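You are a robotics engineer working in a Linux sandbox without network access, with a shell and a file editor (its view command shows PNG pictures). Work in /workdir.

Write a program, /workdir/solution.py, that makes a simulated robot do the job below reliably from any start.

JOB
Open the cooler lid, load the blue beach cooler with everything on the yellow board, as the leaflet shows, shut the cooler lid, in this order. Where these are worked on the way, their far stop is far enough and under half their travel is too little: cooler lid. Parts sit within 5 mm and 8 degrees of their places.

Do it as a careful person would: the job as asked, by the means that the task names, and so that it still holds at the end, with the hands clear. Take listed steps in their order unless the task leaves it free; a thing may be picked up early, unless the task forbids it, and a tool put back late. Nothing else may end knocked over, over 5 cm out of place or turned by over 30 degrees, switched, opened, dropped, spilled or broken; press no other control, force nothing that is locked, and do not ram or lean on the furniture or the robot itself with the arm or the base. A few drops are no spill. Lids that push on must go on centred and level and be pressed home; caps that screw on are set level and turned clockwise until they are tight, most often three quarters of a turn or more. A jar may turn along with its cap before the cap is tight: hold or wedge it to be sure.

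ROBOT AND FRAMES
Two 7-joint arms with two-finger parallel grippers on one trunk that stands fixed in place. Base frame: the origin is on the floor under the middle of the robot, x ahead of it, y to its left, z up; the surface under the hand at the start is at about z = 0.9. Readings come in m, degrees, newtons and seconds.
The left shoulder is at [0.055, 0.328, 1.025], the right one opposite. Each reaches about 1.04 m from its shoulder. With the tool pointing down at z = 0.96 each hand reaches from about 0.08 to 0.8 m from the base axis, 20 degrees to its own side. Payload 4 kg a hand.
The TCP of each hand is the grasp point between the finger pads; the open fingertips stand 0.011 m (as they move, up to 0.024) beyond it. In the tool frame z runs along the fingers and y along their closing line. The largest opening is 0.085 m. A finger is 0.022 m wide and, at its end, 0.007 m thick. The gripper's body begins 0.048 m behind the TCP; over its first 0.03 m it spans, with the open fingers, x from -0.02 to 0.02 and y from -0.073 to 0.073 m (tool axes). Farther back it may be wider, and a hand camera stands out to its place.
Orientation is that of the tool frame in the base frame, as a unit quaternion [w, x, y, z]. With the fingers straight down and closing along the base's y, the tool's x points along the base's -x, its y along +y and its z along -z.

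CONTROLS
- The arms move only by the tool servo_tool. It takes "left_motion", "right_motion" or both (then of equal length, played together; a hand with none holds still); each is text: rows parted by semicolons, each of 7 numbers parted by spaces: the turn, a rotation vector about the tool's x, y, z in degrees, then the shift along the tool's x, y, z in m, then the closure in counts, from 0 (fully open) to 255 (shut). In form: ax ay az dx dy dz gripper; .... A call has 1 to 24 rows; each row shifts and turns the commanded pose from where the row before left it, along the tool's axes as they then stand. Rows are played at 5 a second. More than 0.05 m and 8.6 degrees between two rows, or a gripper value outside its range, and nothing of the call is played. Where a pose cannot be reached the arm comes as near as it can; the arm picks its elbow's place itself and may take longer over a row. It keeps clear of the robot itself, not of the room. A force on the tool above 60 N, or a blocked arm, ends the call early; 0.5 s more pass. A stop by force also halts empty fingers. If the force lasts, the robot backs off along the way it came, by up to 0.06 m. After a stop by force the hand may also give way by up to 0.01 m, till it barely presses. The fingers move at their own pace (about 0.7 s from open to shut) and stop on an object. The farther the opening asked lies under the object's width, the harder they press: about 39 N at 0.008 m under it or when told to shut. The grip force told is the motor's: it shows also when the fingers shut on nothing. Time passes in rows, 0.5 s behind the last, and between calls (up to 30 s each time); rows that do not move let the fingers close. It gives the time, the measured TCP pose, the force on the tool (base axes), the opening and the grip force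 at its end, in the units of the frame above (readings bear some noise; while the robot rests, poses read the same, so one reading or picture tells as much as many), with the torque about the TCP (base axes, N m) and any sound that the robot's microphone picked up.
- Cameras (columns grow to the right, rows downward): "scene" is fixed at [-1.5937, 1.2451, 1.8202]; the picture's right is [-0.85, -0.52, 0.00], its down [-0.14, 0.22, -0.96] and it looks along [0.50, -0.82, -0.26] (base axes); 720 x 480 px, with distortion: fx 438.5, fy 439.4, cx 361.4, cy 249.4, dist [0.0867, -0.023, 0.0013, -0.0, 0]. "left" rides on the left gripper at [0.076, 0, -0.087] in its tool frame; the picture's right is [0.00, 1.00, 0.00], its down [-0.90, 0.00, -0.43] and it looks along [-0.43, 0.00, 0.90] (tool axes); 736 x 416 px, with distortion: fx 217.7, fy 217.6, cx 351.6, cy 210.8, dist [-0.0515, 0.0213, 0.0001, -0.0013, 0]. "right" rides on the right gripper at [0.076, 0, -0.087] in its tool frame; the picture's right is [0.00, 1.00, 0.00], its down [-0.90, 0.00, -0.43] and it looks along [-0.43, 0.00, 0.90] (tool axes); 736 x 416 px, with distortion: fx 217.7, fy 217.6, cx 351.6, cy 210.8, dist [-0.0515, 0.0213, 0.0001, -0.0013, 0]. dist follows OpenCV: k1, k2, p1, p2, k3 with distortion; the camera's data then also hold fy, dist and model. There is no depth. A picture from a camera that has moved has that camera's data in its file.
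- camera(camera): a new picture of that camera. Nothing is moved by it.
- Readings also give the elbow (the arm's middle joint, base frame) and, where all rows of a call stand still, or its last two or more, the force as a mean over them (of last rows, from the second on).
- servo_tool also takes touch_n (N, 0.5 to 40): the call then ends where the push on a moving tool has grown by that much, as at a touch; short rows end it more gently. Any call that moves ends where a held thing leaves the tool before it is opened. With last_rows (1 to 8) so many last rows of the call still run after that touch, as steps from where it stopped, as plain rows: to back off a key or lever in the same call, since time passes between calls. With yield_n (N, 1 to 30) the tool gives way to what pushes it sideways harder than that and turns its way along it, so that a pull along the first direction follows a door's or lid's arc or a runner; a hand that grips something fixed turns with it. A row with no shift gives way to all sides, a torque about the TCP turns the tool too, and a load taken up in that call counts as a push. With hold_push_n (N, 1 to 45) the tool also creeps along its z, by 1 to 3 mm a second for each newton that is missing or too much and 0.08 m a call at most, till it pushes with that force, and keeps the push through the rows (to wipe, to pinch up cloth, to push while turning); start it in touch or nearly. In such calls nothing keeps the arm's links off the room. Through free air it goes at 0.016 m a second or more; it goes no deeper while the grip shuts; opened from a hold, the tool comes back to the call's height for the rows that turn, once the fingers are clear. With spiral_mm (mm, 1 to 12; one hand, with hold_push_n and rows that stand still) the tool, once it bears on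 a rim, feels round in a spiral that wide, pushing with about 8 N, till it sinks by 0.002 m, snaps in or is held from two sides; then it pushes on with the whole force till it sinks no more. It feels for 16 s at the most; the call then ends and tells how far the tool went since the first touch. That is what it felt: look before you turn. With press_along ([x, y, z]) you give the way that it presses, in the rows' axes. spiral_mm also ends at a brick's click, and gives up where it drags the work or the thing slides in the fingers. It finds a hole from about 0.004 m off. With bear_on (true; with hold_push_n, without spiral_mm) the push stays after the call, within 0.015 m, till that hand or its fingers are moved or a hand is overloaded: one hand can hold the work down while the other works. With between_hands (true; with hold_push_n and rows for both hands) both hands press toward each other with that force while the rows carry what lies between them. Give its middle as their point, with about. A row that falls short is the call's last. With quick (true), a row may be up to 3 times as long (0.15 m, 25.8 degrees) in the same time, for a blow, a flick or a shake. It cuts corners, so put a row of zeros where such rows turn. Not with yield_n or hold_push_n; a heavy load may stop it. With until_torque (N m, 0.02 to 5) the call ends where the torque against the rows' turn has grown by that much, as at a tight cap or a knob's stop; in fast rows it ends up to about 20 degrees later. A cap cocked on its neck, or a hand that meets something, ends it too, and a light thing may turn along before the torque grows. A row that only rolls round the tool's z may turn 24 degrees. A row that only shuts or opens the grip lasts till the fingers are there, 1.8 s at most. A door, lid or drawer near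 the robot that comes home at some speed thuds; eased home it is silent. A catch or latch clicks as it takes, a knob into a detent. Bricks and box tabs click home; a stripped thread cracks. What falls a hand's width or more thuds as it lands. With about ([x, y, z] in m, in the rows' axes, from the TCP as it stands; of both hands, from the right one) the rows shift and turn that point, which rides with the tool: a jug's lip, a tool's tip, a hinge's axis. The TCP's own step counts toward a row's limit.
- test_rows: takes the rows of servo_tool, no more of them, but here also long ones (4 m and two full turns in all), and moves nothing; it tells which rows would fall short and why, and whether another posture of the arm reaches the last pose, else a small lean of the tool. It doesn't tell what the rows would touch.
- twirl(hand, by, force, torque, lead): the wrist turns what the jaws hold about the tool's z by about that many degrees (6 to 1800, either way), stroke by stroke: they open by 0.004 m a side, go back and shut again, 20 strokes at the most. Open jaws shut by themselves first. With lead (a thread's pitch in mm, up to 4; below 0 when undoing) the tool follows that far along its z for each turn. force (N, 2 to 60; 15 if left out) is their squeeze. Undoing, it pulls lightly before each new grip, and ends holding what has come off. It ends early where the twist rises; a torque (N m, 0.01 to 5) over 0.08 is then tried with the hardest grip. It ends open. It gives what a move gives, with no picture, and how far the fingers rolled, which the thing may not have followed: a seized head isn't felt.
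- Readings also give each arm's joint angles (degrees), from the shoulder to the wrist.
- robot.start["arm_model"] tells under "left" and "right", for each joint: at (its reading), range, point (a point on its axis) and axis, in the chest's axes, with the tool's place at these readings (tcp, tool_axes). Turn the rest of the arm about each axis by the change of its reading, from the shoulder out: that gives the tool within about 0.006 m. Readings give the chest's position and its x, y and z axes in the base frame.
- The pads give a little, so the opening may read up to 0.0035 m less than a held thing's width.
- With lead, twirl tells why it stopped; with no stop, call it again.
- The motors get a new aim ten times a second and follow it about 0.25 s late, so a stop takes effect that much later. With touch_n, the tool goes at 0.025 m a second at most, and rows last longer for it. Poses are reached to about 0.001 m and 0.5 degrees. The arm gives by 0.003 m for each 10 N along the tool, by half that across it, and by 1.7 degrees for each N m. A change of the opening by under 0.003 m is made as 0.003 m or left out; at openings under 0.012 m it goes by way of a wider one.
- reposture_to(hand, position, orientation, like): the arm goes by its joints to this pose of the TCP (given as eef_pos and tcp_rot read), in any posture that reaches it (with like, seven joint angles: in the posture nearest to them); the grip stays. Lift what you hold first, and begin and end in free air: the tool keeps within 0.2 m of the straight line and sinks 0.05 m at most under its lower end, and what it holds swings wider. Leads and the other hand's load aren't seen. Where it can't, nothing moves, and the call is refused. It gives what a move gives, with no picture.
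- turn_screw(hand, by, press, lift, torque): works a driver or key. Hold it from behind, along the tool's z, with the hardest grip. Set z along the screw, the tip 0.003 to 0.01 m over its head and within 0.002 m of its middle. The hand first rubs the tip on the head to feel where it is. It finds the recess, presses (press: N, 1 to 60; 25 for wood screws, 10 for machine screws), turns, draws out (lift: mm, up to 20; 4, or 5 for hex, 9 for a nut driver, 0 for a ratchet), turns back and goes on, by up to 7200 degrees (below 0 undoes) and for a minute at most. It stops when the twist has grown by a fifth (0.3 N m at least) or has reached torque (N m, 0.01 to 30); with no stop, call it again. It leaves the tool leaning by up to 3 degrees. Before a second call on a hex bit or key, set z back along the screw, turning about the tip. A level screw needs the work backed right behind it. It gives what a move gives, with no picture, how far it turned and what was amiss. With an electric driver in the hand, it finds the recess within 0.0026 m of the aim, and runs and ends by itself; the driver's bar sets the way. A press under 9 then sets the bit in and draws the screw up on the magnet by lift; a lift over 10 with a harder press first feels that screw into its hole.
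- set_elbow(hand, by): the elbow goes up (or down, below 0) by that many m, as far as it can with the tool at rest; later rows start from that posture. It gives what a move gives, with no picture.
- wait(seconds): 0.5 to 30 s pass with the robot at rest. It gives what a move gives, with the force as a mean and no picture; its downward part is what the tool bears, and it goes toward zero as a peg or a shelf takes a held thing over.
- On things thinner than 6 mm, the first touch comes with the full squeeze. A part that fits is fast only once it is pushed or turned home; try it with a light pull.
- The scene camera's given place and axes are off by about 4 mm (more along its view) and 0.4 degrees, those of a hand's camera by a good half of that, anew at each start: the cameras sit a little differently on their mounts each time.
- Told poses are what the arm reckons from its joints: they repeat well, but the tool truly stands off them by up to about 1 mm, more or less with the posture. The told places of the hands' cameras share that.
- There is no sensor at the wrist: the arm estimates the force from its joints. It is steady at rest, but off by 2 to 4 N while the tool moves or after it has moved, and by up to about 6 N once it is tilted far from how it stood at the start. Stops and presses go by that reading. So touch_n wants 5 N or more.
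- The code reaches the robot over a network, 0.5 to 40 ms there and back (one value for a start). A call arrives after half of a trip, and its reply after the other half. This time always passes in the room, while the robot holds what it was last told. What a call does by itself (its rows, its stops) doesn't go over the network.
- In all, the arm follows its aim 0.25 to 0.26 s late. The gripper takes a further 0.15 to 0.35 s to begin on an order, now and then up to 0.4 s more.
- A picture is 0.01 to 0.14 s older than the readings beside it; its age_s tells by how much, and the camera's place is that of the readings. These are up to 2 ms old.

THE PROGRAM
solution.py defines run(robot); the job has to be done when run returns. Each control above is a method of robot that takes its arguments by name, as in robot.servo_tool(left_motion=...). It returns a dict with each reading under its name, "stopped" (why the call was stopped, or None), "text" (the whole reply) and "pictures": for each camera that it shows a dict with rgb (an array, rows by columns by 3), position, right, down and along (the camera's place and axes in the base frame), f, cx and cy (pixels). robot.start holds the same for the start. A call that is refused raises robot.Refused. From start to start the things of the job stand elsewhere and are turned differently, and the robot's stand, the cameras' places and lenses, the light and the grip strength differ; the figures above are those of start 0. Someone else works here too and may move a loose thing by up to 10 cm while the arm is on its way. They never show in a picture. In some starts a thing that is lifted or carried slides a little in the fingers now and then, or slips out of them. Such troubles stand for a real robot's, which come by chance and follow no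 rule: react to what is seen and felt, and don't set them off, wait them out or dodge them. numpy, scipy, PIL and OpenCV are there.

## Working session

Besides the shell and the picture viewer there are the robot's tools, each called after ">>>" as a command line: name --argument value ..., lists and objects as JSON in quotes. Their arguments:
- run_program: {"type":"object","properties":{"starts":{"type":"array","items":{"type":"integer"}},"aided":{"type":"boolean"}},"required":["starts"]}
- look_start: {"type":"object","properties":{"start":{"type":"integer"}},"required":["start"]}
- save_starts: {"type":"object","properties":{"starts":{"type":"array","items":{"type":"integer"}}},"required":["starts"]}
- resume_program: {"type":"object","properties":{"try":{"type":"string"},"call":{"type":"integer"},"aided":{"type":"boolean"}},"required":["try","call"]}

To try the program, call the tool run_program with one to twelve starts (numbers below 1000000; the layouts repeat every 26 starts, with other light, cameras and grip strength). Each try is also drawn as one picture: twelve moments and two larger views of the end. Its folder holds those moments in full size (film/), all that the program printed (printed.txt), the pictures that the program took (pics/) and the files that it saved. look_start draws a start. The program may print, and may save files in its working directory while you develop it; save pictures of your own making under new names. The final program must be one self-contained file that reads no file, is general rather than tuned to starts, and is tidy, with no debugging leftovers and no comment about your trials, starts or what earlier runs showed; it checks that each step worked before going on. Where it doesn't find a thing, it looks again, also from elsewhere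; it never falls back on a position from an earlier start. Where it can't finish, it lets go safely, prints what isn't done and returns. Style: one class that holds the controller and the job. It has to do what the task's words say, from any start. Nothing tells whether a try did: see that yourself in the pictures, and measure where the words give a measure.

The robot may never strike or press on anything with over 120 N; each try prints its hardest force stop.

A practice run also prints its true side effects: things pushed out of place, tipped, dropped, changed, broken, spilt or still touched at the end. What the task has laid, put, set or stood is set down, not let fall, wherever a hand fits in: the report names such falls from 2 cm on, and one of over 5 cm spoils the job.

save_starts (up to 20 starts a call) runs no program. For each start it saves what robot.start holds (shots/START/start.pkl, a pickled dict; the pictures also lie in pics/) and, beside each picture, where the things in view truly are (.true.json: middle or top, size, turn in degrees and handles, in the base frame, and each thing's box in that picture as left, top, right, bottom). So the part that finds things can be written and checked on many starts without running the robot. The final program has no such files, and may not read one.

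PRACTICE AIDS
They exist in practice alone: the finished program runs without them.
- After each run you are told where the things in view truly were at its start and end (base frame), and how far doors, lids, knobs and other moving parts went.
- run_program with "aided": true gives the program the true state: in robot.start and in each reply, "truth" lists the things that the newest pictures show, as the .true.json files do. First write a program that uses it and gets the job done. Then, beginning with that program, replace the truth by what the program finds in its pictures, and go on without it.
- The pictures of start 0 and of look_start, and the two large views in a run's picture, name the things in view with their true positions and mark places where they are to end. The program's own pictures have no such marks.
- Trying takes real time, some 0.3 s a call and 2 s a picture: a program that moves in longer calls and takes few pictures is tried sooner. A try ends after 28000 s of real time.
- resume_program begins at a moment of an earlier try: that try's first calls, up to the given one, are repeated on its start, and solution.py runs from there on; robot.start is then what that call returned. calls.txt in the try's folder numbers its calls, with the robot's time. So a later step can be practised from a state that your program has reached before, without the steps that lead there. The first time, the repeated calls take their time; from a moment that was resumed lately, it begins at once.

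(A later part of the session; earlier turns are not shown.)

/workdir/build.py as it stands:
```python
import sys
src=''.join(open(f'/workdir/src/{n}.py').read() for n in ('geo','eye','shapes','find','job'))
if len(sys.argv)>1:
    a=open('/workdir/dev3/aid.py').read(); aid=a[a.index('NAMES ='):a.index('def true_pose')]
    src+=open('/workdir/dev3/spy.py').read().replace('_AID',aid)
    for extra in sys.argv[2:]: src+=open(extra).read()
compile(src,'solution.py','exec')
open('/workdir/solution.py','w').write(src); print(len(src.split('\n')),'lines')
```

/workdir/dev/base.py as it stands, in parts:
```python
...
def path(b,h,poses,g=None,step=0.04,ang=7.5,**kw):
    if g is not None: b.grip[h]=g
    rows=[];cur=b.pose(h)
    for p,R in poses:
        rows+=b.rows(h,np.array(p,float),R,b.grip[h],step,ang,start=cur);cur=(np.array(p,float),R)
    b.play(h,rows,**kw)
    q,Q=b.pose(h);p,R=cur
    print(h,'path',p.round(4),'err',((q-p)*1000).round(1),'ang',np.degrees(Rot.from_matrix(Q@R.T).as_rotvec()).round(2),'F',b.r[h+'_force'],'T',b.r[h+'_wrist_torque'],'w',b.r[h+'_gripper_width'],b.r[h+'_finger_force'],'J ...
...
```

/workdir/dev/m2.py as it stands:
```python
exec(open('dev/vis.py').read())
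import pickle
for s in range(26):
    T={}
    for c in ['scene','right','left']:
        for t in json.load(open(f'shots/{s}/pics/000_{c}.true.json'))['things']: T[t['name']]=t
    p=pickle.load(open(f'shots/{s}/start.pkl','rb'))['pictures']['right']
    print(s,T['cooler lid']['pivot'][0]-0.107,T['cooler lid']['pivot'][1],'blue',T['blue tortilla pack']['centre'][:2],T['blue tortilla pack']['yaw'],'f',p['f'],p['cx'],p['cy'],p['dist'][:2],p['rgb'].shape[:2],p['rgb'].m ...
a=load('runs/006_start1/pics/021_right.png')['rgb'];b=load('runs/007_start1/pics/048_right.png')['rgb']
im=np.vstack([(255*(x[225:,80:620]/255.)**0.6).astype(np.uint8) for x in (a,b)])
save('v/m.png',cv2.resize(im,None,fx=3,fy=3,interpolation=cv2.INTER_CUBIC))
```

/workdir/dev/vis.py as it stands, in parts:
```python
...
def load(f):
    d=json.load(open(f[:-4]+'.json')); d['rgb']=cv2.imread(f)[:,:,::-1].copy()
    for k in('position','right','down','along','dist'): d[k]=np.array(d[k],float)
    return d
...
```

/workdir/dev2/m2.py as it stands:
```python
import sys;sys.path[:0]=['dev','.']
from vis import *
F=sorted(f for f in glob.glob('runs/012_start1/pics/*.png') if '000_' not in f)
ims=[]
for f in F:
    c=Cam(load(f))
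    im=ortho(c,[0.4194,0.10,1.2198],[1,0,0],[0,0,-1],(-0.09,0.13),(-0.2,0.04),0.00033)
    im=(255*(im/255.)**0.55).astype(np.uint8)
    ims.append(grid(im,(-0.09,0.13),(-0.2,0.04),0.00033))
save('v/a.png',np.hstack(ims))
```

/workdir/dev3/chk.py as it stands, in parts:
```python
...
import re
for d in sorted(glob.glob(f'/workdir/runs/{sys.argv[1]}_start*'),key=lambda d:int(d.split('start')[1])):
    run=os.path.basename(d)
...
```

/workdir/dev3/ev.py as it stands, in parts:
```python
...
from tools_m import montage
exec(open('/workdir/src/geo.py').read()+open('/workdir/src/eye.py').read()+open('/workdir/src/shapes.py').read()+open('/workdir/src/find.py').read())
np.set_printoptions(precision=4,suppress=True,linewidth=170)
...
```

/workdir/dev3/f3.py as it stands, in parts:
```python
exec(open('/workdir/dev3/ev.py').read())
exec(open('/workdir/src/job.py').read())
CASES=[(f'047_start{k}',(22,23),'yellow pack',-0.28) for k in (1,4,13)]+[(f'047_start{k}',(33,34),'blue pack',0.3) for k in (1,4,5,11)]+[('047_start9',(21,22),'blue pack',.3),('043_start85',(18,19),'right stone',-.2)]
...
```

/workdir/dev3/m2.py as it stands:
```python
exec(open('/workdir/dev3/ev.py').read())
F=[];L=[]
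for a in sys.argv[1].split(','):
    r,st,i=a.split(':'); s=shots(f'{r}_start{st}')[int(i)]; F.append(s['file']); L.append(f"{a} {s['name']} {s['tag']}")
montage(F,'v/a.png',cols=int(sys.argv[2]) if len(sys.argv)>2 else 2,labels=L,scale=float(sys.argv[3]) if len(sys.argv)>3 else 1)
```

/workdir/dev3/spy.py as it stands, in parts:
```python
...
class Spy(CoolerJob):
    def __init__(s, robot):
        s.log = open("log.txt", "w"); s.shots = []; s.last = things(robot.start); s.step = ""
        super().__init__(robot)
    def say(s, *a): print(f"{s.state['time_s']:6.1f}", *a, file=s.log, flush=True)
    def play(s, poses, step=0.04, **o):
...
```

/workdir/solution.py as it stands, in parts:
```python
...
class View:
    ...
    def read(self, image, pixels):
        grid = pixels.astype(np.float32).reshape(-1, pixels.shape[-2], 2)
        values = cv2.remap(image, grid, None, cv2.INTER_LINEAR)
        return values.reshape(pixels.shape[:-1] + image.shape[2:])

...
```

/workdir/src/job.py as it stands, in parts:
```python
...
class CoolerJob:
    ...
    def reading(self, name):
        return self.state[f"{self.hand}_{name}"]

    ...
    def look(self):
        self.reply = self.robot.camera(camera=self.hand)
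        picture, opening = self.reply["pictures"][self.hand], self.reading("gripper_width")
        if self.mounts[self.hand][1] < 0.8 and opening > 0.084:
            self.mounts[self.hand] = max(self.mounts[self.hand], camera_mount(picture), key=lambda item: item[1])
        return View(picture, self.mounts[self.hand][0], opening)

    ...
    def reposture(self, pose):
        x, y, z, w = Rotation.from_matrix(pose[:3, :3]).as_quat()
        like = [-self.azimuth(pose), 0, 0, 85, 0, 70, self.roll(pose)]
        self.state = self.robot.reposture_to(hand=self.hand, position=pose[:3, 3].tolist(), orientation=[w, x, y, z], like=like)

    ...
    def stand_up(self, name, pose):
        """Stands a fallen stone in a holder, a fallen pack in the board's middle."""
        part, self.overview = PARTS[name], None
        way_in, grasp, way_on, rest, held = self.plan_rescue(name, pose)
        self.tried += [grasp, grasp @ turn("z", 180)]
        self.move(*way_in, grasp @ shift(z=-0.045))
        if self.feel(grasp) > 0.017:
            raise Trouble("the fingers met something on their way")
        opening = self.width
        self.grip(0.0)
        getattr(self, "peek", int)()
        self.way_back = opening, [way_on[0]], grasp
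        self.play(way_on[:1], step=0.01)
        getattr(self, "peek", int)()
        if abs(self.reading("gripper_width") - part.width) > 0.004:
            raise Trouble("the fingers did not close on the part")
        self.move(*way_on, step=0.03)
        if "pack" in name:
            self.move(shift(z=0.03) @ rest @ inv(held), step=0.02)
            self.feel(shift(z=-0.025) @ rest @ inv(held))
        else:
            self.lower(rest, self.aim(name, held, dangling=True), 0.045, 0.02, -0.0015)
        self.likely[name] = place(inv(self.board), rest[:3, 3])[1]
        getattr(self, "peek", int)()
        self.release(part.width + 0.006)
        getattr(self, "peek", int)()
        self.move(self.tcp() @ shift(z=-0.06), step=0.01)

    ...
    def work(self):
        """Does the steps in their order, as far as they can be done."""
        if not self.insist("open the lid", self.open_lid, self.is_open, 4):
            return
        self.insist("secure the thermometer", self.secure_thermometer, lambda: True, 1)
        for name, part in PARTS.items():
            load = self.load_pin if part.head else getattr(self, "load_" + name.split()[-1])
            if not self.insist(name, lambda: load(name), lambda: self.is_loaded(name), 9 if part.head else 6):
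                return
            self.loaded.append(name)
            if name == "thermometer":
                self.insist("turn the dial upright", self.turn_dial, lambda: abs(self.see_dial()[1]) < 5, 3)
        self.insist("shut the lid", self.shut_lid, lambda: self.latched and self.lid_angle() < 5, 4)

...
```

```bash
cd /workdir && cp -r src src_old/v9 && python3 - <<'E'
import re
p='src/job.py'; s=open(p).read()
s=s.replace('        getattr(self, "peek", int)()\n','')
s=s.replace('''        self.reply = self.robot.camera(camera=self.hand)
        picture, opening = self.reply["pictures"][self.hand], self.reading("gripper_width")
''','''        picture, opening = self.robot.camera(camera=self.hand)["pictures"][self.hand], self.reading("gripper_width")
''')
s=s.replace("9 if part.head else 6","9 if part.head else 8")
open(p,'w').write(s)
p='src/geo.py'; s=open(p).read()
s='''"""Opens the beach cooler, loads it from the yellow board as the leaflet shows, and shuts it.

Things are found by matching models of their edges with the pictures of the hand cameras.
Poses are 4 x 4 matrices in the base frame, in metres; angles are in degrees.
"""
'''+s
open(p,'w').write(s)
p='dev3/spy.py'; s=open(p).read()
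s=s.replace('''        super().__init__(robot)
''','''        super().__init__(robot); cam = robot.camera
        class R:
            def __getattr__(_, n): return getattr(robot, n)
            def camera(_, **k): s.reply = cam(**k); return s.reply
        s.robot = R()
''')
open(p,'w').write(s)
E
python3 build.py && awk 'length>140' solution.py | wc -l && python3 -m pyflakes solution.py; grep -n "peek\|reply" solution.py; cat runs/052_start2/printed.txt runs/052_start6/printed.txt
```

```text
1464 lines
1
left stone: s3
left stone: s3
  fallen 19 ([-0.002, 0.17, 0.996], -91.0, 0) 2
right stone: s3
right stone: s3
  fallen 39 ([0.0, -0.209, 0.98], -91.0, 39) 3
387 OFF held right stone [ 1. 15.  1.] -1
414 OFF standing right stone [2. 6. 1.] -15
417 OFF standing right stone [2. 5. 1.] -15
right stone: the right stone does not sit in the fingers as it was taken
   at 428 shot 48 load_stone>aim>aim
  fallen 51 ([0.044, -0.179, 0.95], -67.0, 90) 8
yellow pack: s2
  fallen 66 ([-0.011, -0.281, 0.976], -91.0, 43) 3
yellow pack: the part slipped out of the fingers
   at 617 shot 67 stand_up>stand_up>play>play
yellow pack: the yellow pack was not found
   at 750 shot 79 load_pack>locate_upright>locate
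yellow pack: the yellow pack was not found
   at 858 shot 91 load_pack>locate_upright>locate
yellow pack: the yellow pack was not found
   at 960 shot 103 load_pack>locate_upright>locate
yellow pack: the yellow pack was not found
   at 1073 shot 115 load_pack>locate_upright>locate
FAILED yellow pack ([-0.248, -0.404, 0.791], 93.0, 31)
left stone: s3
  fallen 14 ([0.0, 0.209, 0.981], -90.0, 38) 4
right stone: s3
right stone: s3
  fallen 36 ([0.0, -0.181, 0.964], -90.0, 0) 2
yellow pack: s3
  fallen 51 ([-0.011, -0.283, 0.976], -90.0, 44) 2
blue pack: s2
  fallen 65 ([-0.01, 0.308, 0.977], -90.0, 42) 1
green pack: s3
green pack: the green pack was not found
   at 690 shot 88 load_pack>locate_upright>locate
green pack: the green pack was not found
   at 784 shot 100 load_pack>locate_upright>locate
green pack: the green pack was not found
   at 878 shot 112 load_pack>locate_upright>locate
  fallen 115 ([-0.038, 0.192, 0.969], -90.0, 48) 3
red pack: s4
  fallen 129 ([-0.096, -0.242, 0.935], 180.0, 108) 2
python3.13: No module named pyflakes
```

>>> run_program --starts '[114,115,116,117,118,119,120,121,122,123]' --aided false

```text
start 114: the program ran to its end; ended at 594 s after 328 calls; force stops 0; side effects: none; picture: runs/053_start114/film.png
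truly, at the start (base frame, m): cooler lid middle [0.603, -0.205, 1.078], turned to -0.0 degrees (shut 0.0, open 108.0); cooler insert middle [0.341, -0.147, 0.973], turned -90.0 degrees; warming stone middle [0.342, 0.033, 0.965], turned -90.0 degrees; warming stone middle [0.339, -0.327, 0.965], turned -90.0 degrees; yellow tortilla pack middle [0.339, -0.402, 0.965], turned -90.0 degrees; blue tortilla pack middle [0.343, 0.188, 0.965], turned -90.0 degrees; red tortilla pack middle [0.338, -0.482, 0.965], turned -90.0 degrees; green tortilla pack middle [0.343, 0.108, 0.965], turned -90.0 degrees; dial thermometer middle [0.387, -0.559, 0.928], turned -62.0 degrees; table marker middle [0.42, 0.225, 0.918], turned -163.0 degrees; cooler handle middle [0.507, -0.205, 1.0], turned to 112.0 degrees (shut 112.0, open 0.0); dial middle [0.54, 0.34, 0.948], turned to 0.0 degrees (shut 0.0, open 355.0); kitchen timer middle [0.54, 0.34, 0.917], turned -100.0 degrees; yellow parts board middle [0.341, -0.147, 0.922], turned -90.0 degrees; beach cooler middle [0.605, -0.205, 0.982], turned -90.0 degrees; press lever middle [0.659, -0.459, 0.939], turned to 183.0 degrees (shut 0.0, open 183.0)
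truly, at the end (base frame, m): cooler lid middle [0.606, -0.207, 1.078], turned to -0.0 degrees (shut 0.0, open 108.0); table marker middle [0.56, -0.21, 1.009], turned 91.0 degrees
truly, parts that move: cooler lid turns from 0 (shut) to 108 (open) degrees: -0 at the start, -0 to 108 on the way, -0 at the end; cooler handle turns from 112 (shut) to 0 (open) degrees: 112 at the start, 112 to 112 on the way, 112 at the end; dial turns from 0 (shut) to 355 (open) degrees: 0 at the start, 0 to 0 on the way, 0 at the end; press lever turns from 0 (shut) to 183 (open) degrees: 183 at the start, 183 to 183 on the way, 183 at the end; middle drawer slides from 0 (shut) to 380 (open) mm: 0 at the start, 0 to 0 on the way, 0 at the end; left drawer slides from 0 (shut) to 380 (open) mm: 0 at the start, 0 to 0 on the way, 0 at the end; right drawer slides from 0 (shut) to 380 (open) mm: 0 at the start, 0 to 0 on the way, 0 at the end; kitchen scale tare button slides from 0 (shut) to 2 (open) mm: -0 at the start, -0 to -0 on the way, -0 at the end
thermometer: the thermometer did not stay where it was laid
The cooler is loaded and shut.

start 115: the program ran to its end; ended at 565 s after 314 calls; force stops 0; side effects: none; picture: runs/053_start115/film.png
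truly, at the start (base frame, m): cooler lid middle [0.603, -0.105, 1.078], turned to -0.0 degrees (shut 0.0, open 108.0); cooler insert middle [0.332, -0.055, 0.973], turned -90.0 degrees; warming stone middle [0.332, 0.125, 0.965], turned -90.0 degrees; warming stone middle [0.332, -0.235, 0.965], turned -90.0 degrees; yellow tortilla pack middle [0.332, -0.31, 0.965], turned -90.0 degrees; blue tortilla pack middle [0.332, 0.28, 0.965], turned -90.0 degrees; red tortilla pack middle [0.332, -0.39, 0.965], turned -90.0 degrees; green tortilla pack middle [0.332, 0.2, 0.965], turned -90.0 degrees; dial thermometer middle [0.414, -0.483, 0.928], turned 2.0 degrees; table marker middle [0.28, 0.378, 0.918], turned 78.0 degrees; dial middle [0.54, 0.44, 0.948], turned to 0.0 degrees (shut 0.0, open 355.0); kitchen timer middle [0.54, 0.44, 0.917], turned -100.0 degrees; cooler handle middle [0.507, -0.105, 1.0], turned to 112.0 degrees (shut 112.0, open 0.0); tortilla middle [0.565, 0.2, 0.906], its own corners [[0.618, 0.155, 0.906], [0.61, 0.253, 0.906], [0.511, 0.245, 0.906], [0.52, 0.146, 0.906]], 100% lying open; white plate middle [0.565, 0.2, 0.91], turned -90.0 degrees; press lever middle [0.659, -0.359, 0.939], turned to 183.0 degrees (shut 0.0, open 183.0)
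truly, at the end (base frame, m): cooler lid middle [0.601, -0.103, 1.078], turned to -0.0 degrees (shut 0.0, open 108.0); table marker middle [0.552, -0.099, 1.009], turned 87.0 degrees; cooler leaflet middle [0.325, -0.74, 1.033], turned -90.0 degrees; dial middle [0.54, 0.44, 0.948], turned to 0.0 degrees (shut 0.0, open 355.0)
truly, parts that move: cooler lid turns from 0 (shut) to 108 (open) degrees: -0 at the start, -0 to 108 on the way, -0 at the end; dial turns from 0 (shut) to 355 (open) degrees: 0 at the start, 0 to 0 on the way, 0 at the end; cooler handle turns from 112 (shut) to 0 (open) degrees: 112 at the start, 112 to 112 on the way, 112 at the end; press lever turns from 0 (shut) to 183 (open) degrees: 183 at the start, 183 to 183 on the way, 183 at the end; middle drawer slides from 0 (shut) to 380 (open) mm: 0 at the start, 0 to 0 on the way, 0 at the end; left drawer slides from 0 (shut) to 380 (open) mm: 0 at the start, 0 to 0 on the way, 0 at the end; right drawer slides from 0 (shut) to 380 (open) mm: 0 at the start, 0 to 0 on the way, 0 at the end
insert: the insert is no longer where it was
The cooler is loaded and shut.

start 116: the program ran to its end; ended at 567 s after 317 calls; force stops 0; side effects: none; picture: runs/053_start116/film.png
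truly, at the start (base frame, m): cooler lid middle [0.653, -0.155, 1.078], turned to -0.0 degrees (shut 0.0, open 108.0); cooler insert middle [0.38, -0.1, 0.973], turned -83.0 degrees; warming stone middle [0.388, 0.105, 0.965], turned -89.0 degrees; warming stone middle [0.391, -0.255, 0.965], turned -89.0 degrees; yellow tortilla pack middle [0.392, -0.33, 0.965], turned -89.0 degrees; blue tortilla pack middle [0.386, 0.26, 0.965], turned -89.0 degrees; red tortilla pack middle [0.392, -0.41, 0.965], turned -89.0 degrees; green tortilla pack middle [0.387, 0.18, 0.965], turned -89.0 degrees; dial thermometer middle [0.48, -0.403, 0.928], turned -5.0 degrees; table marker middle [0.47, 0.192, 0.918], turned 6.0 degrees; dial middle [0.59, 0.39, 0.948], turned to 0.0 degrees (shut 0.0, open 355.0); cooler handle middle [0.557, -0.155, 1.0], turned to 112.0 degrees (shut 112.0, open 0.0); kitchen timer middle [0.59, 0.39, 0.917], turned -100.0 degrees; yellow parts board middle [0.389, -0.075, 0.922], turned -89.0 degrees; beach cooler middle [0.655, -0.155, 0.982], turned -90.0 degrees; tortilla middle [0.615, 0.15, 0.906], its own corners [[0.668, 0.105, 0.906], [0.66, 0.203, 0.906], [0.561, 0.195, 0.906], [0.57, 0.096, 0.906]], 100% lying open
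truly, at the end (base frame, m): cooler lid middle [0.653, -0.153, 1.078], turned to -0.0 degrees (shut 0.0, open 108.0); table marker middle [0.607, -0.153, 1.009], turned 89.0 degrees; cooler leaflet middle [0.375, -0.79, 1.033], turned -90.0 degrees
truly, parts that move: cooler lid turns from 0 (shut) to 108 (open) degrees: -0 at the start, -0 to 108 on the way, -0 at the end; dial turns from 0 (shut) to 355 (open) degrees: 0 at the start, 0 to 0 on the way, 0 at the end; cooler handle turns from 112 (shut) to 0 (open) degrees: 112 at the start, 112 to 112 on the way, 112 at the end; middle drawer slides from 0 (shut) to 380 (open) mm: 0 at the start, 0 to 0 on the way, 0 at the end; press lever turns from 0 (shut) to 183 (open) degrees: 183 at the start, 183 to 183 on the way, 183 at the end; left drawer slides from 0 (shut) to 380 (open) mm: 0 at the start, 0 to 0 on the way, 0 at the end
thermometer: the fingers did not close on the part
The cooler is loaded and shut.

start 117: the program ran to its end; ended at 560 s after 308 calls; force stops 0; side effects: none; picture: runs/053_start117/film.png
truly, at the start (base frame, m): cooler lid middle [0.603, -0.105, 1.078], turned to -0.0 degrees (shut 0.0, open 108.0); cooler insert middle [0.324, -0.047, 0.973], turned -90.0 degrees; warming stone middle [0.325, 0.133, 0.965], turned -90.0 degrees; warming stone middle [0.323, -0.227, 0.965], turned -90.0 degrees; yellow tortilla pack middle [0.323, -0.302, 0.965], turned -90.0 degrees; blue tortilla pack middle [0.326, 0.288, 0.965], turned -90.0 degrees; red tortilla pack middle [0.323, -0.382, 0.965], turned -90.0 degrees; green tortilla pack middle [0.325, 0.208, 0.965], turned -90.0 degrees; dial thermometer middle [0.37, -0.46, 0.928], turned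 62.0 degrees; table marker middle [0.413, 0.363, 0.918], turned -124.0 degrees; dial middle [0.54, 0.44, 0.948], turned to 0.0 degrees (shut 0.0, open 355.0); kitchen timer middle [0.54, 0.44, 0.917], turned -100.0 degrees; cooler handle middle [0.507, -0.105, 1.0], turned to 112.0 degrees (shut 112.0, open 0.0); tortilla middle [0.565, 0.2, 0.906], its own corners [[0.618, 0.155, 0.906], [0.61, 0.253, 0.906], [0.511, 0.245, 0.906], [0.52, 0.146, 0.906]], 100% lying open; white plate middle [0.565, 0.2, 0.91], turned -90.0 degrees; press lever middle [0.659, -0.359, 0.939], turned to 183.0 degrees (shut 0.0, open 183.0)
truly, at the end (base frame, m): cooler lid middle [0.603, -0.11, 1.078], turned to -0.0 degrees (shut 0.0, open 108.0); table marker middle [0.556, -0.112, 1.009], turned 89.0 degrees; cooler leaflet middle [0.325, -0.74, 1.033], turned -90.0 degrees; dial middle [0.54, 0.44, 0.948], turned to 0.0 degrees (shut 0.0, open 355.0)
truly, parts that move: cooler lid turns from 0 (shut) to 108 (open) degrees: -0 at the start, -0 to 108 on the way, -0 at the end; dial turns from 0 (shut) to 355 (open) degrees: 0 at the start, 0 to 0 on the way, 0 at the end; cooler handle turns from 112 (shut) to 0 (open) degrees: 112 at the start, 112 to 112 on the way, 112 at the end; press lever turns from 0 (shut) to 183 (open) degrees: 183 at the start, 183 to 183 on the way, 183 at the end; middle drawer slides from 0 (shut) to 380 (open) mm: 0 at the start, 0 to 0 on the way, 0 at the end; left drawer slides from 0 (shut) to 380 (open) mm: 0 at the start, 0 to 0 on the way, 0 at the end; right drawer slides from 0 (shut) to 380 (open) mm: 0 at the start, 0 to 0 on the way, 0 at the end; kitchen scale tare button slides from 0 (shut) to 2 (open) mm: -0 at the start, -0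 to -0 on the way, -0 at the end
The cooler is loaded and shut.

start 118: the program ran to its end; ended at 550 s after 314 calls; force stops 0; side effects: none; picture: runs/053_start118/film.png
truly, at the start (base frame, m): cooler lid middle [0.603, -0.205, 1.078], turned to -0.0 degrees (shut 0.0, open 108.0); cooler insert middle [0.333, -0.151, 0.973], turned -89.0 degrees; warming stone middle [0.332, 0.029, 0.965], turned -89.0 degrees; warming stone middle [0.335, -0.331, 0.965], turned -89.0 degrees; yellow tortilla pack middle [0.336, -0.406, 0.965], turned -89.0 degrees; blue tortilla pack middle [0.33, 0.184, 0.965], turned -89.0 degrees; red tortilla pack middle [0.337, -0.486, 0.965], turned -89.0 degrees; green tortilla pack middle [0.331, 0.104, 0.965], turned -89.0 degrees; dial thermometer middle [0.243, -0.59, 0.916], turned -101.0 degrees; table marker middle [0.417, 0.161, 0.918], turned 7.0 degrees; cooler handle middle [0.507, -0.205, 1.0], turned to 112.0 degrees (shut 112.0, open 0.0); dial middle [0.54, 0.34, 0.948], turned to 0.0 degrees (shut 0.0, open 355.0); kitchen timer middle [0.54, 0.34, 0.917], turned -100.0 degrees; yellow parts board middle [0.333, -0.151, 0.922], turned -89.0 degrees; beach cooler middle [0.605, -0.205, 0.982], turned -90.0 degrees; press lever middle [0.659, -0.459, 0.939], turned to 183.0 degrees (shut 0.0, open 183.0)
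truly, at the end (base frame, m): cooler lid middle [0.604, -0.204, 1.078], turned to -0.0 degrees (shut 0.0, open 108.0); table marker middle [0.555, -0.207, 1.009], turned 90.0 degrees
truly, parts that move: cooler lid turns from 0 (shut) to 108 (open) degrees: -0 at the start, -0 to 108 on the way, -0 at the end; cooler handle turns from 112 (shut) to 0 (open) degrees: 112 at the start, 112 to 112 on the way, 112 at the end; dial turns from 0 (shut) to 355 (open) degrees: 0 at the start, 0 to 0 on the way, 0 at the end; press lever turns from 0 (shut) to 183 (open) degrees: 183 at the start, 183 to 183 on the way, 183 at the end; middle drawer slides from 0 (shut) to 380 (open) mm: 0 at the start, 0 to 0 on the way, 0 at the end; left drawer slides from 0 (shut) to 380 (open) mm: 0 at the start, 0 to 0 on the way, 0 at the end; right drawer slides from 0 (shut) to 380 (open) mm: 0 at the start, 0 to 0 on the way, 0 at the end; kitchen scale tare button slides from 0 (shut) to 2 (open) mm: -0 at the start, -0 to -0 on the way, -0 at the end
The cooler is loaded and shut.

start 119: the program ran to its end; ended at 557 s after 318 calls; force stops 0; side effects: none; picture: runs/053_start119/film.png
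truly, at the start (base frame, m): cooler lid middle [0.603, -0.205, 1.078], turned to -0.0 degrees (shut 0.0, open 108.0); cooler insert middle [0.343, -0.153, 0.973], turned -90.0 degrees; warming stone middle [0.343, 0.027, 0.965], turned -90.0 degrees; warming stone middle [0.342, -0.333, 0.965], turned -90.0 degrees; yellow tortilla pack middle [0.342, -0.408, 0.965], turned -90.0 degrees; blue tortilla pack middle [0.343, 0.182, 0.965], turned -90.0 degrees; red tortilla pack middle [0.342, -0.488, 0.965], turned -90.0 degrees; green tortilla pack middle [0.343, 0.102, 0.965], turned -90.0 degrees; table marker middle [0.309, 0.265, 0.918], turned -25.0 degrees; cooler handle middle [0.507, -0.205, 1.0], turned to 112.0 degrees (shut 112.0, open 0.0); dial middle [0.54, 0.34, 0.948], turned to 0.0 degrees (shut 0.0, open 355.0); kitchen timer middle [0.54, 0.34, 0.917], turned -100.0 degrees; yellow parts board middle [0.343, -0.153, 0.922], turned -90.0 degrees; beach cooler middle [0.605, -0.205, 0.982], turned -90.0 degrees; press lever middle [0.659, -0.459, 0.939], turned to 183.0 degrees (shut 0.0, open 183.0); middle drawer middle [0.369, -0.318, 0.754], slid to 0.0 (shut 0.0, open 0.38)
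truly, at the end (base frame, m): cooler lid middle [0.604, -0.204, 1.078], turned to -0.0 degrees (shut 0.0, open 108.0); table marker middle [0.557, -0.203, 1.009], turned 88.0 degrees
truly, parts that move: cooler lid turns from 0 (shut) to 108 (open) degrees: -0 at the start, -0 to 108 on the way, -0 at the end; cooler handle turns from 112 (shut) to 0 (open) degrees: 112 at the start, 112 to 112 on the way, 112 at the end; dial turns from 0 (shut) to 355 (open) degrees: 0 at the start, 0 to 0 on the way, 0 at the end; press lever turns from 0 (shut) to 183 (open) degrees: 183 at the start, 183 to 183 on the way, 183 at the end; middle drawer slides from 0 (shut) to 380 (open) mm: 0 at the start, 0 to 0 on the way, 0 at the end; left drawer slides from 0 (shut) to 380 (open) mm: 0 at the start, 0 to 0 on the way, 0 at the end; kitchen scale tare button slides from 0 (shut) to 2 (open) mm: -0 at the start, -0 to -0 on the way, -0 at the end; right drawer slides from 0 (shut) to 380 (open) mm: 0 at the start, 0 to 0 on the way, 0 at the end
yellow pack: the part slipped out of the fingers
The cooler is loaded and shut.

start 120: the program ran to its end; ended at 602 s after 343 calls; force stops 0; side effects: none; picture: runs/053_start120/film.png
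truly, at the start (base frame, m): cooler lid middle [0.603, -0.205, 1.078], turned to -0.0 degrees (shut 0.0, open 108.0); cooler insert middle [0.307, -0.138, 0.973], turned 106.0 degrees; warming stone middle [0.328, 0.027, 0.965], turned -90.0 degrees; warming stone middle [0.33, -0.333, 0.965], turned -90.0 degrees; yellow tortilla pack middle [0.33, -0.408, 0.965], turned -90.0 degrees; blue tortilla pack middle [0.327, 0.182, 0.965], turned -90.0 degrees; red tortilla pack middle [0.331, -0.488, 0.965], turned -90.0 degrees; green tortilla pack middle [0.328, 0.102, 0.965], turned -90.0 degrees; dial thermometer middle [0.425, -0.4, 0.928], turned -30.0 degrees; table marker middle [0.242, 0.108, 0.918], turned 153.0 degrees; cooler handle middle [0.507, -0.205, 1.0], turned to 112.0 degrees (shut 112.0, open 0.0); dial middle [0.54, 0.34, 0.948], turned to 0.0 degrees (shut 0.0, open 355.0); kitchen timer middle [0.54, 0.34, 0.917], turned -100.0 degrees; yellow parts board middle [0.329, -0.153, 0.922], turned -90.0 degrees; beach cooler middle [0.605, -0.205, 0.982], turned -90.0 degrees; press lever middle [0.659, -0.459, 0.939], turned to 183.0 degrees (shut 0.0, open 183.0)
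truly, at the end (base frame, m): cooler lid middle [0.602, -0.203, 1.078], turned to -0.0 degrees (shut 0.0, open 108.0); table marker middle [0.553, -0.199, 1.009], turned 89.0 degrees
truly, parts that move: cooler lid turns from 0 (shut) to 108 (open) degrees: -0 at the start, -0 to 108 on the way, -0 at the end; cooler handle turns from 112 (shut) to 0 (open) degrees: 112 at the start, 112 to 112 on the way, 112 at the end; dial turns from 0 (shut) to 355 (open) degrees: 0 at the start, 0 to 0 on the way, 0 at the end; press lever turns from 0 (shut) to 183 (open) degrees: 183 at the start, 183 to 183 on the way, 183 at the end; middle drawer slides from 0 (shut) to 380 (open) mm: 0 at the start, 0 to 0 on the way, 0 at the end; left drawer slides from 0 (shut) to 380 (open) mm: 0 at the start, 0 to 0 on the way, 0 at the end
marker: the part slipped out of the fingers
The cooler is loaded and shut.

start 121: the program ran to its end; ended at 556 s after 307 calls; force stops 0; side effects: none; picture: runs/053_start121/film.png
truly, at the start (base frame, m): cooler lid middle [0.603, -0.105, 1.078], turned to -0.0 degrees (shut 0.0, open 108.0); cooler insert middle [0.328, -0.04, 0.973], turned -89.0 degrees; warming stone middle [0.325, 0.14, 0.965], turned -89.0 degrees; warming stone middle [0.33, -0.22, 0.965], turned -89.0 degrees; yellow tortilla pack middle [0.332, -0.295, 0.965], turned -89.0 degrees; blue tortilla pack middle [0.323, 0.295, 0.965], turned -89.0 degrees; red tortilla pack middle [0.333, -0.375, 0.965], turned -89.0 degrees; green tortilla pack middle [0.324, 0.215, 0.965], turned -89.0 degrees; dial thermometer middle [0.241, -0.195, 0.928], turned 106.0 degrees; table marker middle [0.417, 0.218, 0.918], turned -176.0 degrees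; dial middle [0.54, 0.44, 0.948], turned to 0.0 degrees (shut 0.0, open 355.0); kitchen timer middle [0.54, 0.44, 0.917], turned -100.0 degrees; cooler handle middle [0.507, -0.105, 1.0], turned to 112.0 degrees (shut 112.0, open 0.0); tortilla middle [0.565, 0.2, 0.906], its own corners [[0.618, 0.155, 0.906], [0.61, 0.253, 0.906], [0.511, 0.245, 0.906], [0.52, 0.146, 0.906]], 100% lying open; white plate middle [0.565, 0.2, 0.91], turned -90.0 degrees; press lever middle [0.659, -0.359, 0.939], turned to 183.0 degrees (shut 0.0, open 183.0)
truly, at the end (base frame, m): cooler lid middle [0.602, -0.107, 1.078], turned to -0.0 degrees (shut 0.0, open 108.0); table marker middle [0.556, -0.108, 1.009], turned 90.0 degrees; cooler leaflet middle [0.325, -0.74, 1.033], turned -90.0 degrees; dial middle [0.54, 0.44, 0.948], turned to 0.0 degrees (shut 0.0, open 355.0)
truly, parts that move: cooler lid turns from 0 (shut) to 108 (open) degrees: -0 at the start, -0 to 108 on the way, -0 at the end; dial turns from 0 (shut) to 355 (open) degrees: 0 at the start, 0 to 0 on the way, 0 at the end; cooler handle turns from 112 (shut) to 0 (open) degrees: 112 at the start, 112 to 112 on the way, 112 at the end; press lever turns from 0 (shut) to 183 (open) degrees: 183 at the start, 183 to 183 on the way, 183 at the end; middle drawer slides from 0 (shut) to 380 (open) mm: 0 at the start, 0 to 0 on the way, 0 at the end; left drawer slides from 0 (shut) to 380 (open) mm: 0 at the start, 0 to 0 on the way, 0 at the end
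The cooler is loaded and shut.

start 122: the program ran to its end; ended at 657 s after 364 calls; force stops 0; side effects: none; picture: runs/053_start122/film.png
truly, at the start (base frame, m): cooler lid middle [0.603, -0.055, 1.078], turned to -0.0 degrees (shut 0.0, open 108.0); cooler insert middle [0.327, 0.009, 0.973], turned -113.0 degrees; warming stone middle [0.34, 0.19, 0.965], turned -90.0 degrees; warming stone middle [0.34, -0.17, 0.965], turned -90.0 degrees; yellow tortilla pack middle [0.34, -0.245, 0.965], turned -90.0 degrees; blue tortilla pack middle [0.34, 0.345, 0.965], turned -90.0 degrees; red tortilla pack middle [0.34, -0.325, 0.965], turned -90.0 degrees; green tortilla pack middle [0.34, 0.265, 0.965], turned -90.0 degrees; dial thermometer middle [0.246, -0.414, 0.928], turned 32.0 degrees; table marker middle [0.367, 0.393, 0.918], turned -79.0 degrees; dial middle [0.54, 0.49, 0.948], turned to 0.0 degrees (shut 0.0, open 355.0); tortilla middle [0.565, 0.25, 0.906], its own corners [[0.618, 0.205, 0.906], [0.61, 0.303, 0.906], [0.511, 0.295, 0.906], [0.52, 0.196, 0.906]], 100% lying open; white plate middle [0.565, 0.25, 0.91], turned -90.0 degrees; kitchen timer middle [0.54, 0.49, 0.917], turned -100.0 degrees; cooler handle middle [0.507, -0.055, 1.0], turned to 112.0 degrees (shut 112.0, open 0.0); press lever middle [0.659, -0.309, 0.939], turned to 183.0 degrees (shut 0.0, open 183.0)
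truly, at the end (base frame, m): cooler lid middle [0.602, -0.055, 1.078], turned to -0.0 degrees (shut 0.0, open 108.0); table marker middle [0.555, -0.053, 1.009], turned 91.0 degrees; cooler leaflet middle [0.325, -0.69, 1.033], turned -90.0 degrees; dial middle [0.54, 0.49, 0.948], turned to 0.0 degrees (shut 0.0, open 355.0)
truly, parts that move: cooler lid turns from 0 (shut) to 108 (open) degrees: -0 at the start, -0 to 108 on the way, -0 at the end; dial turns from 0 (shut) to 355 (open) degrees: 0 at the start, 0 to 0 on the way, 0 at the end; cooler handle turns from 112 (shut) to 0 (open) degrees: 112 at the start, 112 to 112 on the way, 112 at the end; press lever turns from 0 (shut) to 183 (open) degrees: 183 at the start, 183 to 183 on the way, 183 at the end; middle drawer slides from 0 (shut) to 380 (open) mm: 0 at the start, 0 to 0 on the way, 0 at the end; left drawer slides from 0 (shut) to 380 (open) mm: 0 at the start, 0 to 0 on the way, 0 at the end; right drawer slides from 0 (shut) to 380 (open) mm: 0 at the start, 0 to 0 on the way, 0 at the end; kitchen scale tare button slides from 0 (shut) to 2 (open) mm: -0 at the start, -0 to -0 on the way, -0 at the end
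blue pack: the part slipped out of the fingers
marker: the fingers did not close on the part
marker: the marker lay where the left hand could not get at it
The cooler is loaded and shut.

start 123: the program ran to its end; ended at 584 s after 328 calls; force stops 0; side effects: none; picture: runs/053_start123/film.png
truly, at the start (base frame, m): cooler lid middle [0.603, -0.205, 1.078], turned to -0.0 degrees (shut 0.0, open 108.0); cooler insert middle [0.348, -0.164, 0.973], turned 170.0 degrees; warming stone middle [0.351, 0.064, 0.965], turned -89.0 degrees; warming stone middle [0.357, -0.296, 0.965], turned -89.0 degrees; yellow tortilla pack middle [0.359, -0.371, 0.965], turned -89.0 degrees; blue tortilla pack middle [0.349, 0.219, 0.965], turned -89.0 degrees; red tortilla pack middle [0.36, -0.451, 0.965], turned -89.0 degrees; green tortilla pack middle [0.35, 0.139, 0.965], turned -89.0 degrees; dial thermometer middle [0.402, -0.546, 0.928], turned 116.0 degrees; table marker middle [0.444, 0.184, 0.918], turned -59.0 degrees; cooler handle middle [0.507, -0.205, 1.0], turned to 112.0 degrees (shut 112.0, open 0.0); dial middle [0.54, 0.34, 0.948], turned to 0.0 degrees (shut 0.0, open 355.0); kitchen timer middle [0.54, 0.34, 0.917], turned -100.0 degrees; beach cooler middle [0.605, -0.205, 0.982], turned -90.0 degrees; yellow parts board middle [0.354, -0.116, 0.922], turned -89.0 degrees; press lever middle [0.659, -0.459, 0.939], turned to 183.0 degrees (shut 0.0, open 183.0)
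truly, at the end (base frame, m): cooler lid middle [0.599, -0.202, 1.078], turned to -0.0 degrees (shut 0.0, open 108.0); table marker middle [0.553, -0.196, 1.009], turned 90.0 degrees; cooler leaflet middle [0.317, -0.823, 1.033], turned -89.0 degrees
truly, parts that move: cooler lid turns from 0 (shut) to 108 (open) degrees: -0 at the start, -0 to 108 on the way, -0 at the end; cooler handle turns from 112 (shut) to 0 (open) degrees: 112 at the start, 112 to 112 on the way, 112 at the end; dial turns from 0 (shut) to 355 (open) degrees: 0 at the start, 0 to 0 on the way, 0 at the end; press lever turns from 0 (shut) to 183 (open) degrees: 183 at the start, 183 to 183 on the way, 183 at the end; middle drawer slides from 0 (shut) to 380 (open) mm: 0 at the start, 0 to 0 on the way, 0 at the end; left drawer slides from 0 (shut) to 380 (open) mm: 0 at the start, 0 to 0 on the way, 0 at the end; right drawer slides from 0 (shut) to 380 (open) mm: 0 at the start, 0 to 0 on the way, 0 at the end; kitchen scale tare button slides from 0 (shut) to 2 (open) mm: -0 at the start, -0 to -0 on the way, -0 at the end
left stone: the part slipped out of the fingers
The cooler is loaded and shut.
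```

```bash
cd /workdir && cp solution.py src_old/solution_053.py && ls runs/053_start114/pics | tail -12 && cat dev3/ev.py | head -60
```

```text
328_right.json
328_right.png
330_right.json
330_right.png
337_right.json
337_right.png
347_right.json
347_right.png
351_right.json
351_right.png
369_right.json
369_right.png
import sys,time; sys.path[:0]=['/workdir/dev3','/workdir']
from ds import *
from tools_m import montage
exec(open('/workdir/src/geo.py').read()+open('/workdir/src/eye.py').read()+open('/workdir/src/shapes.py').read()+open('/workdir/src/find.py').read())
np.set_printoptions(precision=4,suppress=True,linewidth=170)
PINS={n:dict(stem=0.044) for n in ("thermometer","marker")}
_a=open('/workdir/dev3/aid.py').read(); exec(_a[:_a.index('class Aided')])
FP,FM=pickle.load(open('/workdir/dev3/fing.pkl','rb'))
SC=np.repeat([1e-3,np.pi/180],3)
BIAS=np.eye(4)
if os.path.exists('/workdir/dev3/bias.npy'): BIAS=nudge(np.load('/workdir/dev3/bias.npy'))
_M=pickle.load(open('/workdir/dev3/mounts.pkl','rb')) if os.path.exists('/workdir/dev3/mounts.pkl') else {}
def mount(run,h):
    run=next((r for r,k in _M if k==h and r.split('start')[1]==run.split('start')[1] and not np.allclose(_M[r,k],np.eye(4))),run)
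    if (run,h) not in _M:
        st=run.split('start')[1]; f=f'/workdir/shots/{st}/start.pkl'
        P=[pickle.load(open(f,'rb'))['pictures'][h]] if os.path.exists(f) else [pic(s) for s in shots(run) if s['hand']==h and s['width']>0.084][:3]
        _M[run,h]=max((camera_mount(p) for p in P),key=lambda m:m[1])[0] if P else np.eye(4); pickle.dump(_M,open('/workdir/dev3/mounts.pkl','wb'))
    return _M[run,h]
RUNS=sorted({r for r,h in FM if h=='right' and not r.startswith('013')})
def sel(name,tags,runs=None):
    for run in runs or RUNS:
        for s in shots(run):
            if name in s['name'] and any(s['tag']==t or (t.endswith('*') and s['tag'].startswith(t[:-1])) for t in tags):
                s['run']=run; yield s
def view(s): return View(pic(s),mount(s['run'],s['hand']),s['width'])
def overlay(v,items,size=None,k=4,gamma=1.0,others=(),centre=None):
    P=np.concatenate([v.project(v.outline(sh,T,2.5,others)[0]) for sh,T in items])
    if centre is None: centre=(P.min(0)+P.max(0))/2 if len(P) else (352,208)
    if size is None: size=np.ptp(P,axis=0)+30
    o=np.round(np.array(centre)-np.array(size)/2).astype(int); w,h=map(int,size)
    M=np.array([[k,0,-o[0]*k+(k-1)/2],[0,k,-o[1]*k+(k-1)/2]],float)
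    im=cv2.warpAffine(np.clip(255*(np.maximum(v.rgb,0)/255)**gamma,0,255).astype(np.uint8)[:,:,::-1].copy(),M,(w*k,h*k),flags=cv2.INTER_CUBIC)
    for p in P:
        x,y=np.round(M@[*p,1]).astype(int)
        if 0<=y<h*k-1 and 0<=x<w*k-1: im[y:y+2,x:x+2]=(255,0,255)
    return im
```

```bash
cd /workdir && cat > dev3/fin.py <<'E'
# usage: fin.py RUNNO : crop of the last look into the open cooler, for every start
import sys,glob,json,cv2,numpy as np,os
T=[]
for d in sorted(glob.glob(f'/workdir/runs/{sys.argv[1]}_start*'),key=lambda d:int(d.split('start')[1])):
    F=sorted(glob.glob(d+'/pics/*_*.json'),key=lambda f:int(os.path.basename(f).split('_')[0])); F=[f for f in F if 'true' not in f]
    pick=None
    for f in F:
        j=json.load(open(f))
        if 'along' in j and abs(j['along'][2]+1)<0.01 and abs(j['right'][1])>0.97 and j['position'][0]>0.5: pick=f
    im=cv2.imread(pick[:-4]+'png'); j=json.load(open(pick)); cx,cy=int(j['cx']),int(j['cy'])
    im=im[cy-135:cy+65,cx-150:cx+150]; g=np.log(110/255)/np.log(max(np.median(im),5)/255)
    im=cv2.resize((255*(im/255)**min(g,1)).astype(np.uint8),None,fx=1.6,fy=1.6,interpolation=cv2.INTER_CUBIC)
    cv2.putText(im,d.split('start')[1],(4,18),0,0.6,(0,0,255),2); T.append(im)
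while len(T)%3: T.append(T[0]*0)
cv2.imwrite('/workdir/v/a.png',np.vstack([np.hstack(T[i:i+3]) for i in range(0,len(T),3)]))
E
python3 dev3/fin.py 053
```

```text
(no output)
```

View /workdir/v/a.png

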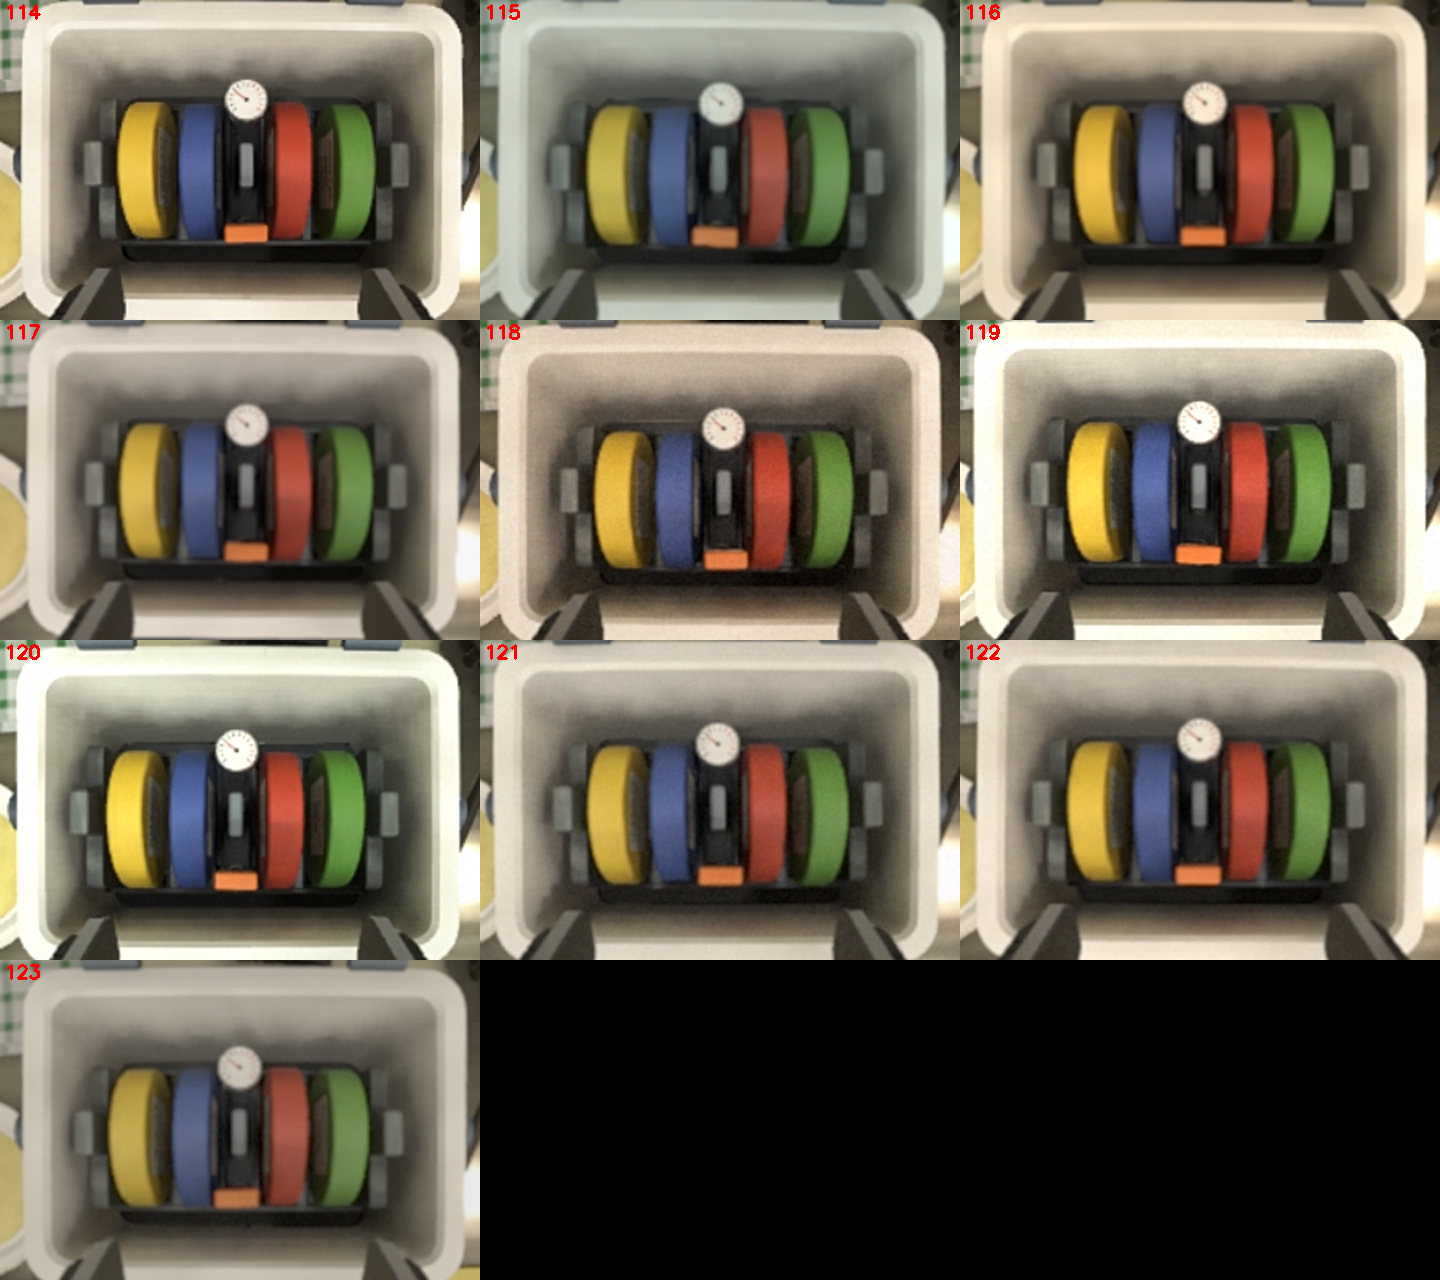

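```bash
cd /workdir && python3 build.py spy && cat dev3/f2.py && python3 dev3/m2.py 052:6:77,052:6:78,052:6:114,052:6:115 2 1
```

```text
1536 lines
exec(open('/workdir/dev3/ev.py').read())
def find_fallen(views, name, board, y):
    """The pose of a stone or pack that leans or lies about that far along the board, and its support."""
    part, eye = PARTS[name], views[0].pose[:3, 3]
    shape = LABELLED_PACK if "pack" in name else part.shape
    body = place(MIDDLE @ ON_EDGE, np.c_[circle(0.047 if "pack" in name else 0.025), np.zeros(24)])

    def coloured(pose, view):
        return view.read(view.tint(part.colour), view.project(place(pose, body))).mean() > 0.5

    def rests(pose):
        return -0.007 < pose[2, 3] - rested(board, shape, pose)[2, 3] < 0.04

    t0=time.time()
    attitudes = [turn("z", yaw) @ turn("x", lean) @ inv(MIDDLE) for yaw in range(-60, 61, 12) for lean in range(-108, 109, 12)]
    tiles = [board @ shift(x, y + along, BOARD + 0.047) for x, along in product((-0.055, 0.025, 0.105), (-0.16, -0.08, 0, 0.08, 0.16))]
    rough = search(views[:1], shape, [a @ b for a, b in product(tiles, attitudes)], lattice(0.04, 0.04, 0, 0.004), pitch=7, blur=1.5)
    middles, found = [(pose @ MIDDLE)[:3, 3] for _, pose in rough if coloured(pose, views[0])], []
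    for _ in range(3):
        if middles:
            middle = middles[0]
            shifts = lattice(0.012, 0.012, 0, 0.004)[:, None] + np.arange(-0.044, 0.045, 0.004)[:, None] * unit(middle - eye)
            poses = [shift(*(middle - board[:3, 3])) @ board @ attitude for attitude in attitudes]
            found += search(views, shape, poses, shifts.reshape(-1, 3), pitch=7, blur=1.5)
            middles = [other for other in middles if np.linalg.norm(other - middle) > 0.02]
    t1=time.time()
    guesses = [pose for _, pose in sorted(found, key=lambda item: -item[0]) if rests(pose)][:20]
    fits = [fit(views, shape, pose, (4, 4, 4, 6, 6, 6), [(TRAY, board)], (5, 4, 3, 2, 1.5, 1.5), MIDDLE[:3, 3]) for pose in guesses]
    fits = [(pose, support) for pose, support in fits if rests(pose) and all(coloured(pose, view) for view in views)]
    print('   t',round(t1-t0,1),round(time.time()-t1,1),len(guesses),np.round([s for p,s in fits],2))
    return max(fits, key=lambda item: item[1], default=(None, 0.0))
if __name__=='__main__':
  ims=[]
  for run,idx,name,y in [(f'047_start{k}',(22,23),'yellow pack',-0.28) for k in (1,4,13)]+[(f'047_start{k}',(33,34),'blue pack',0.3) for k in (1,4,5,11)]+[('047_start9',(21,22),'blue pack',.3),('043_start85',(18,19),'right stone',-.2),('047_start9',(21,22),'green pack',.3),('047_start9',(21,22),'left stone',.3),('047_start9',(21,22),'yellow pack',.3)]:
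    S=[shots(run)[i] for i in idx]
    for s in S: s['run']=run
    V=[view(s) for s in S]
    pose,sup=find_fallen(V,name,S[0]['board'],y)
    if pose is None: print(run,name,None); continue
    t=min([t for t in S[0]['truth'] if t['name']==NAMES.get(name,name.replace(' pack',' tortilla pack'))] or [dict(centre=[0,0,0],tilt=0)],key=lambda t:np.linalg.norm(t['centre']-pose[:3,3]))
    print(run,name,round(sup,2),((place(pose,[0,0,.053])-t['centre'])*1000).round(1),round(np.degrees(np.arccos(pose[2,2]))),t['tilt'])
    ims.append(overlay(V[1],[(LABELLED_PACK if 'pack' in name else PARTS[name].shape,pose)],(150,150),2))
  while len(ims)%4: ims.append(ims[0]*0)
  cv2.imwrite('v/a.png',np.vstack([np.hstack(ims[i:i+4]) for i in range(0,len(ims),4)]))
```

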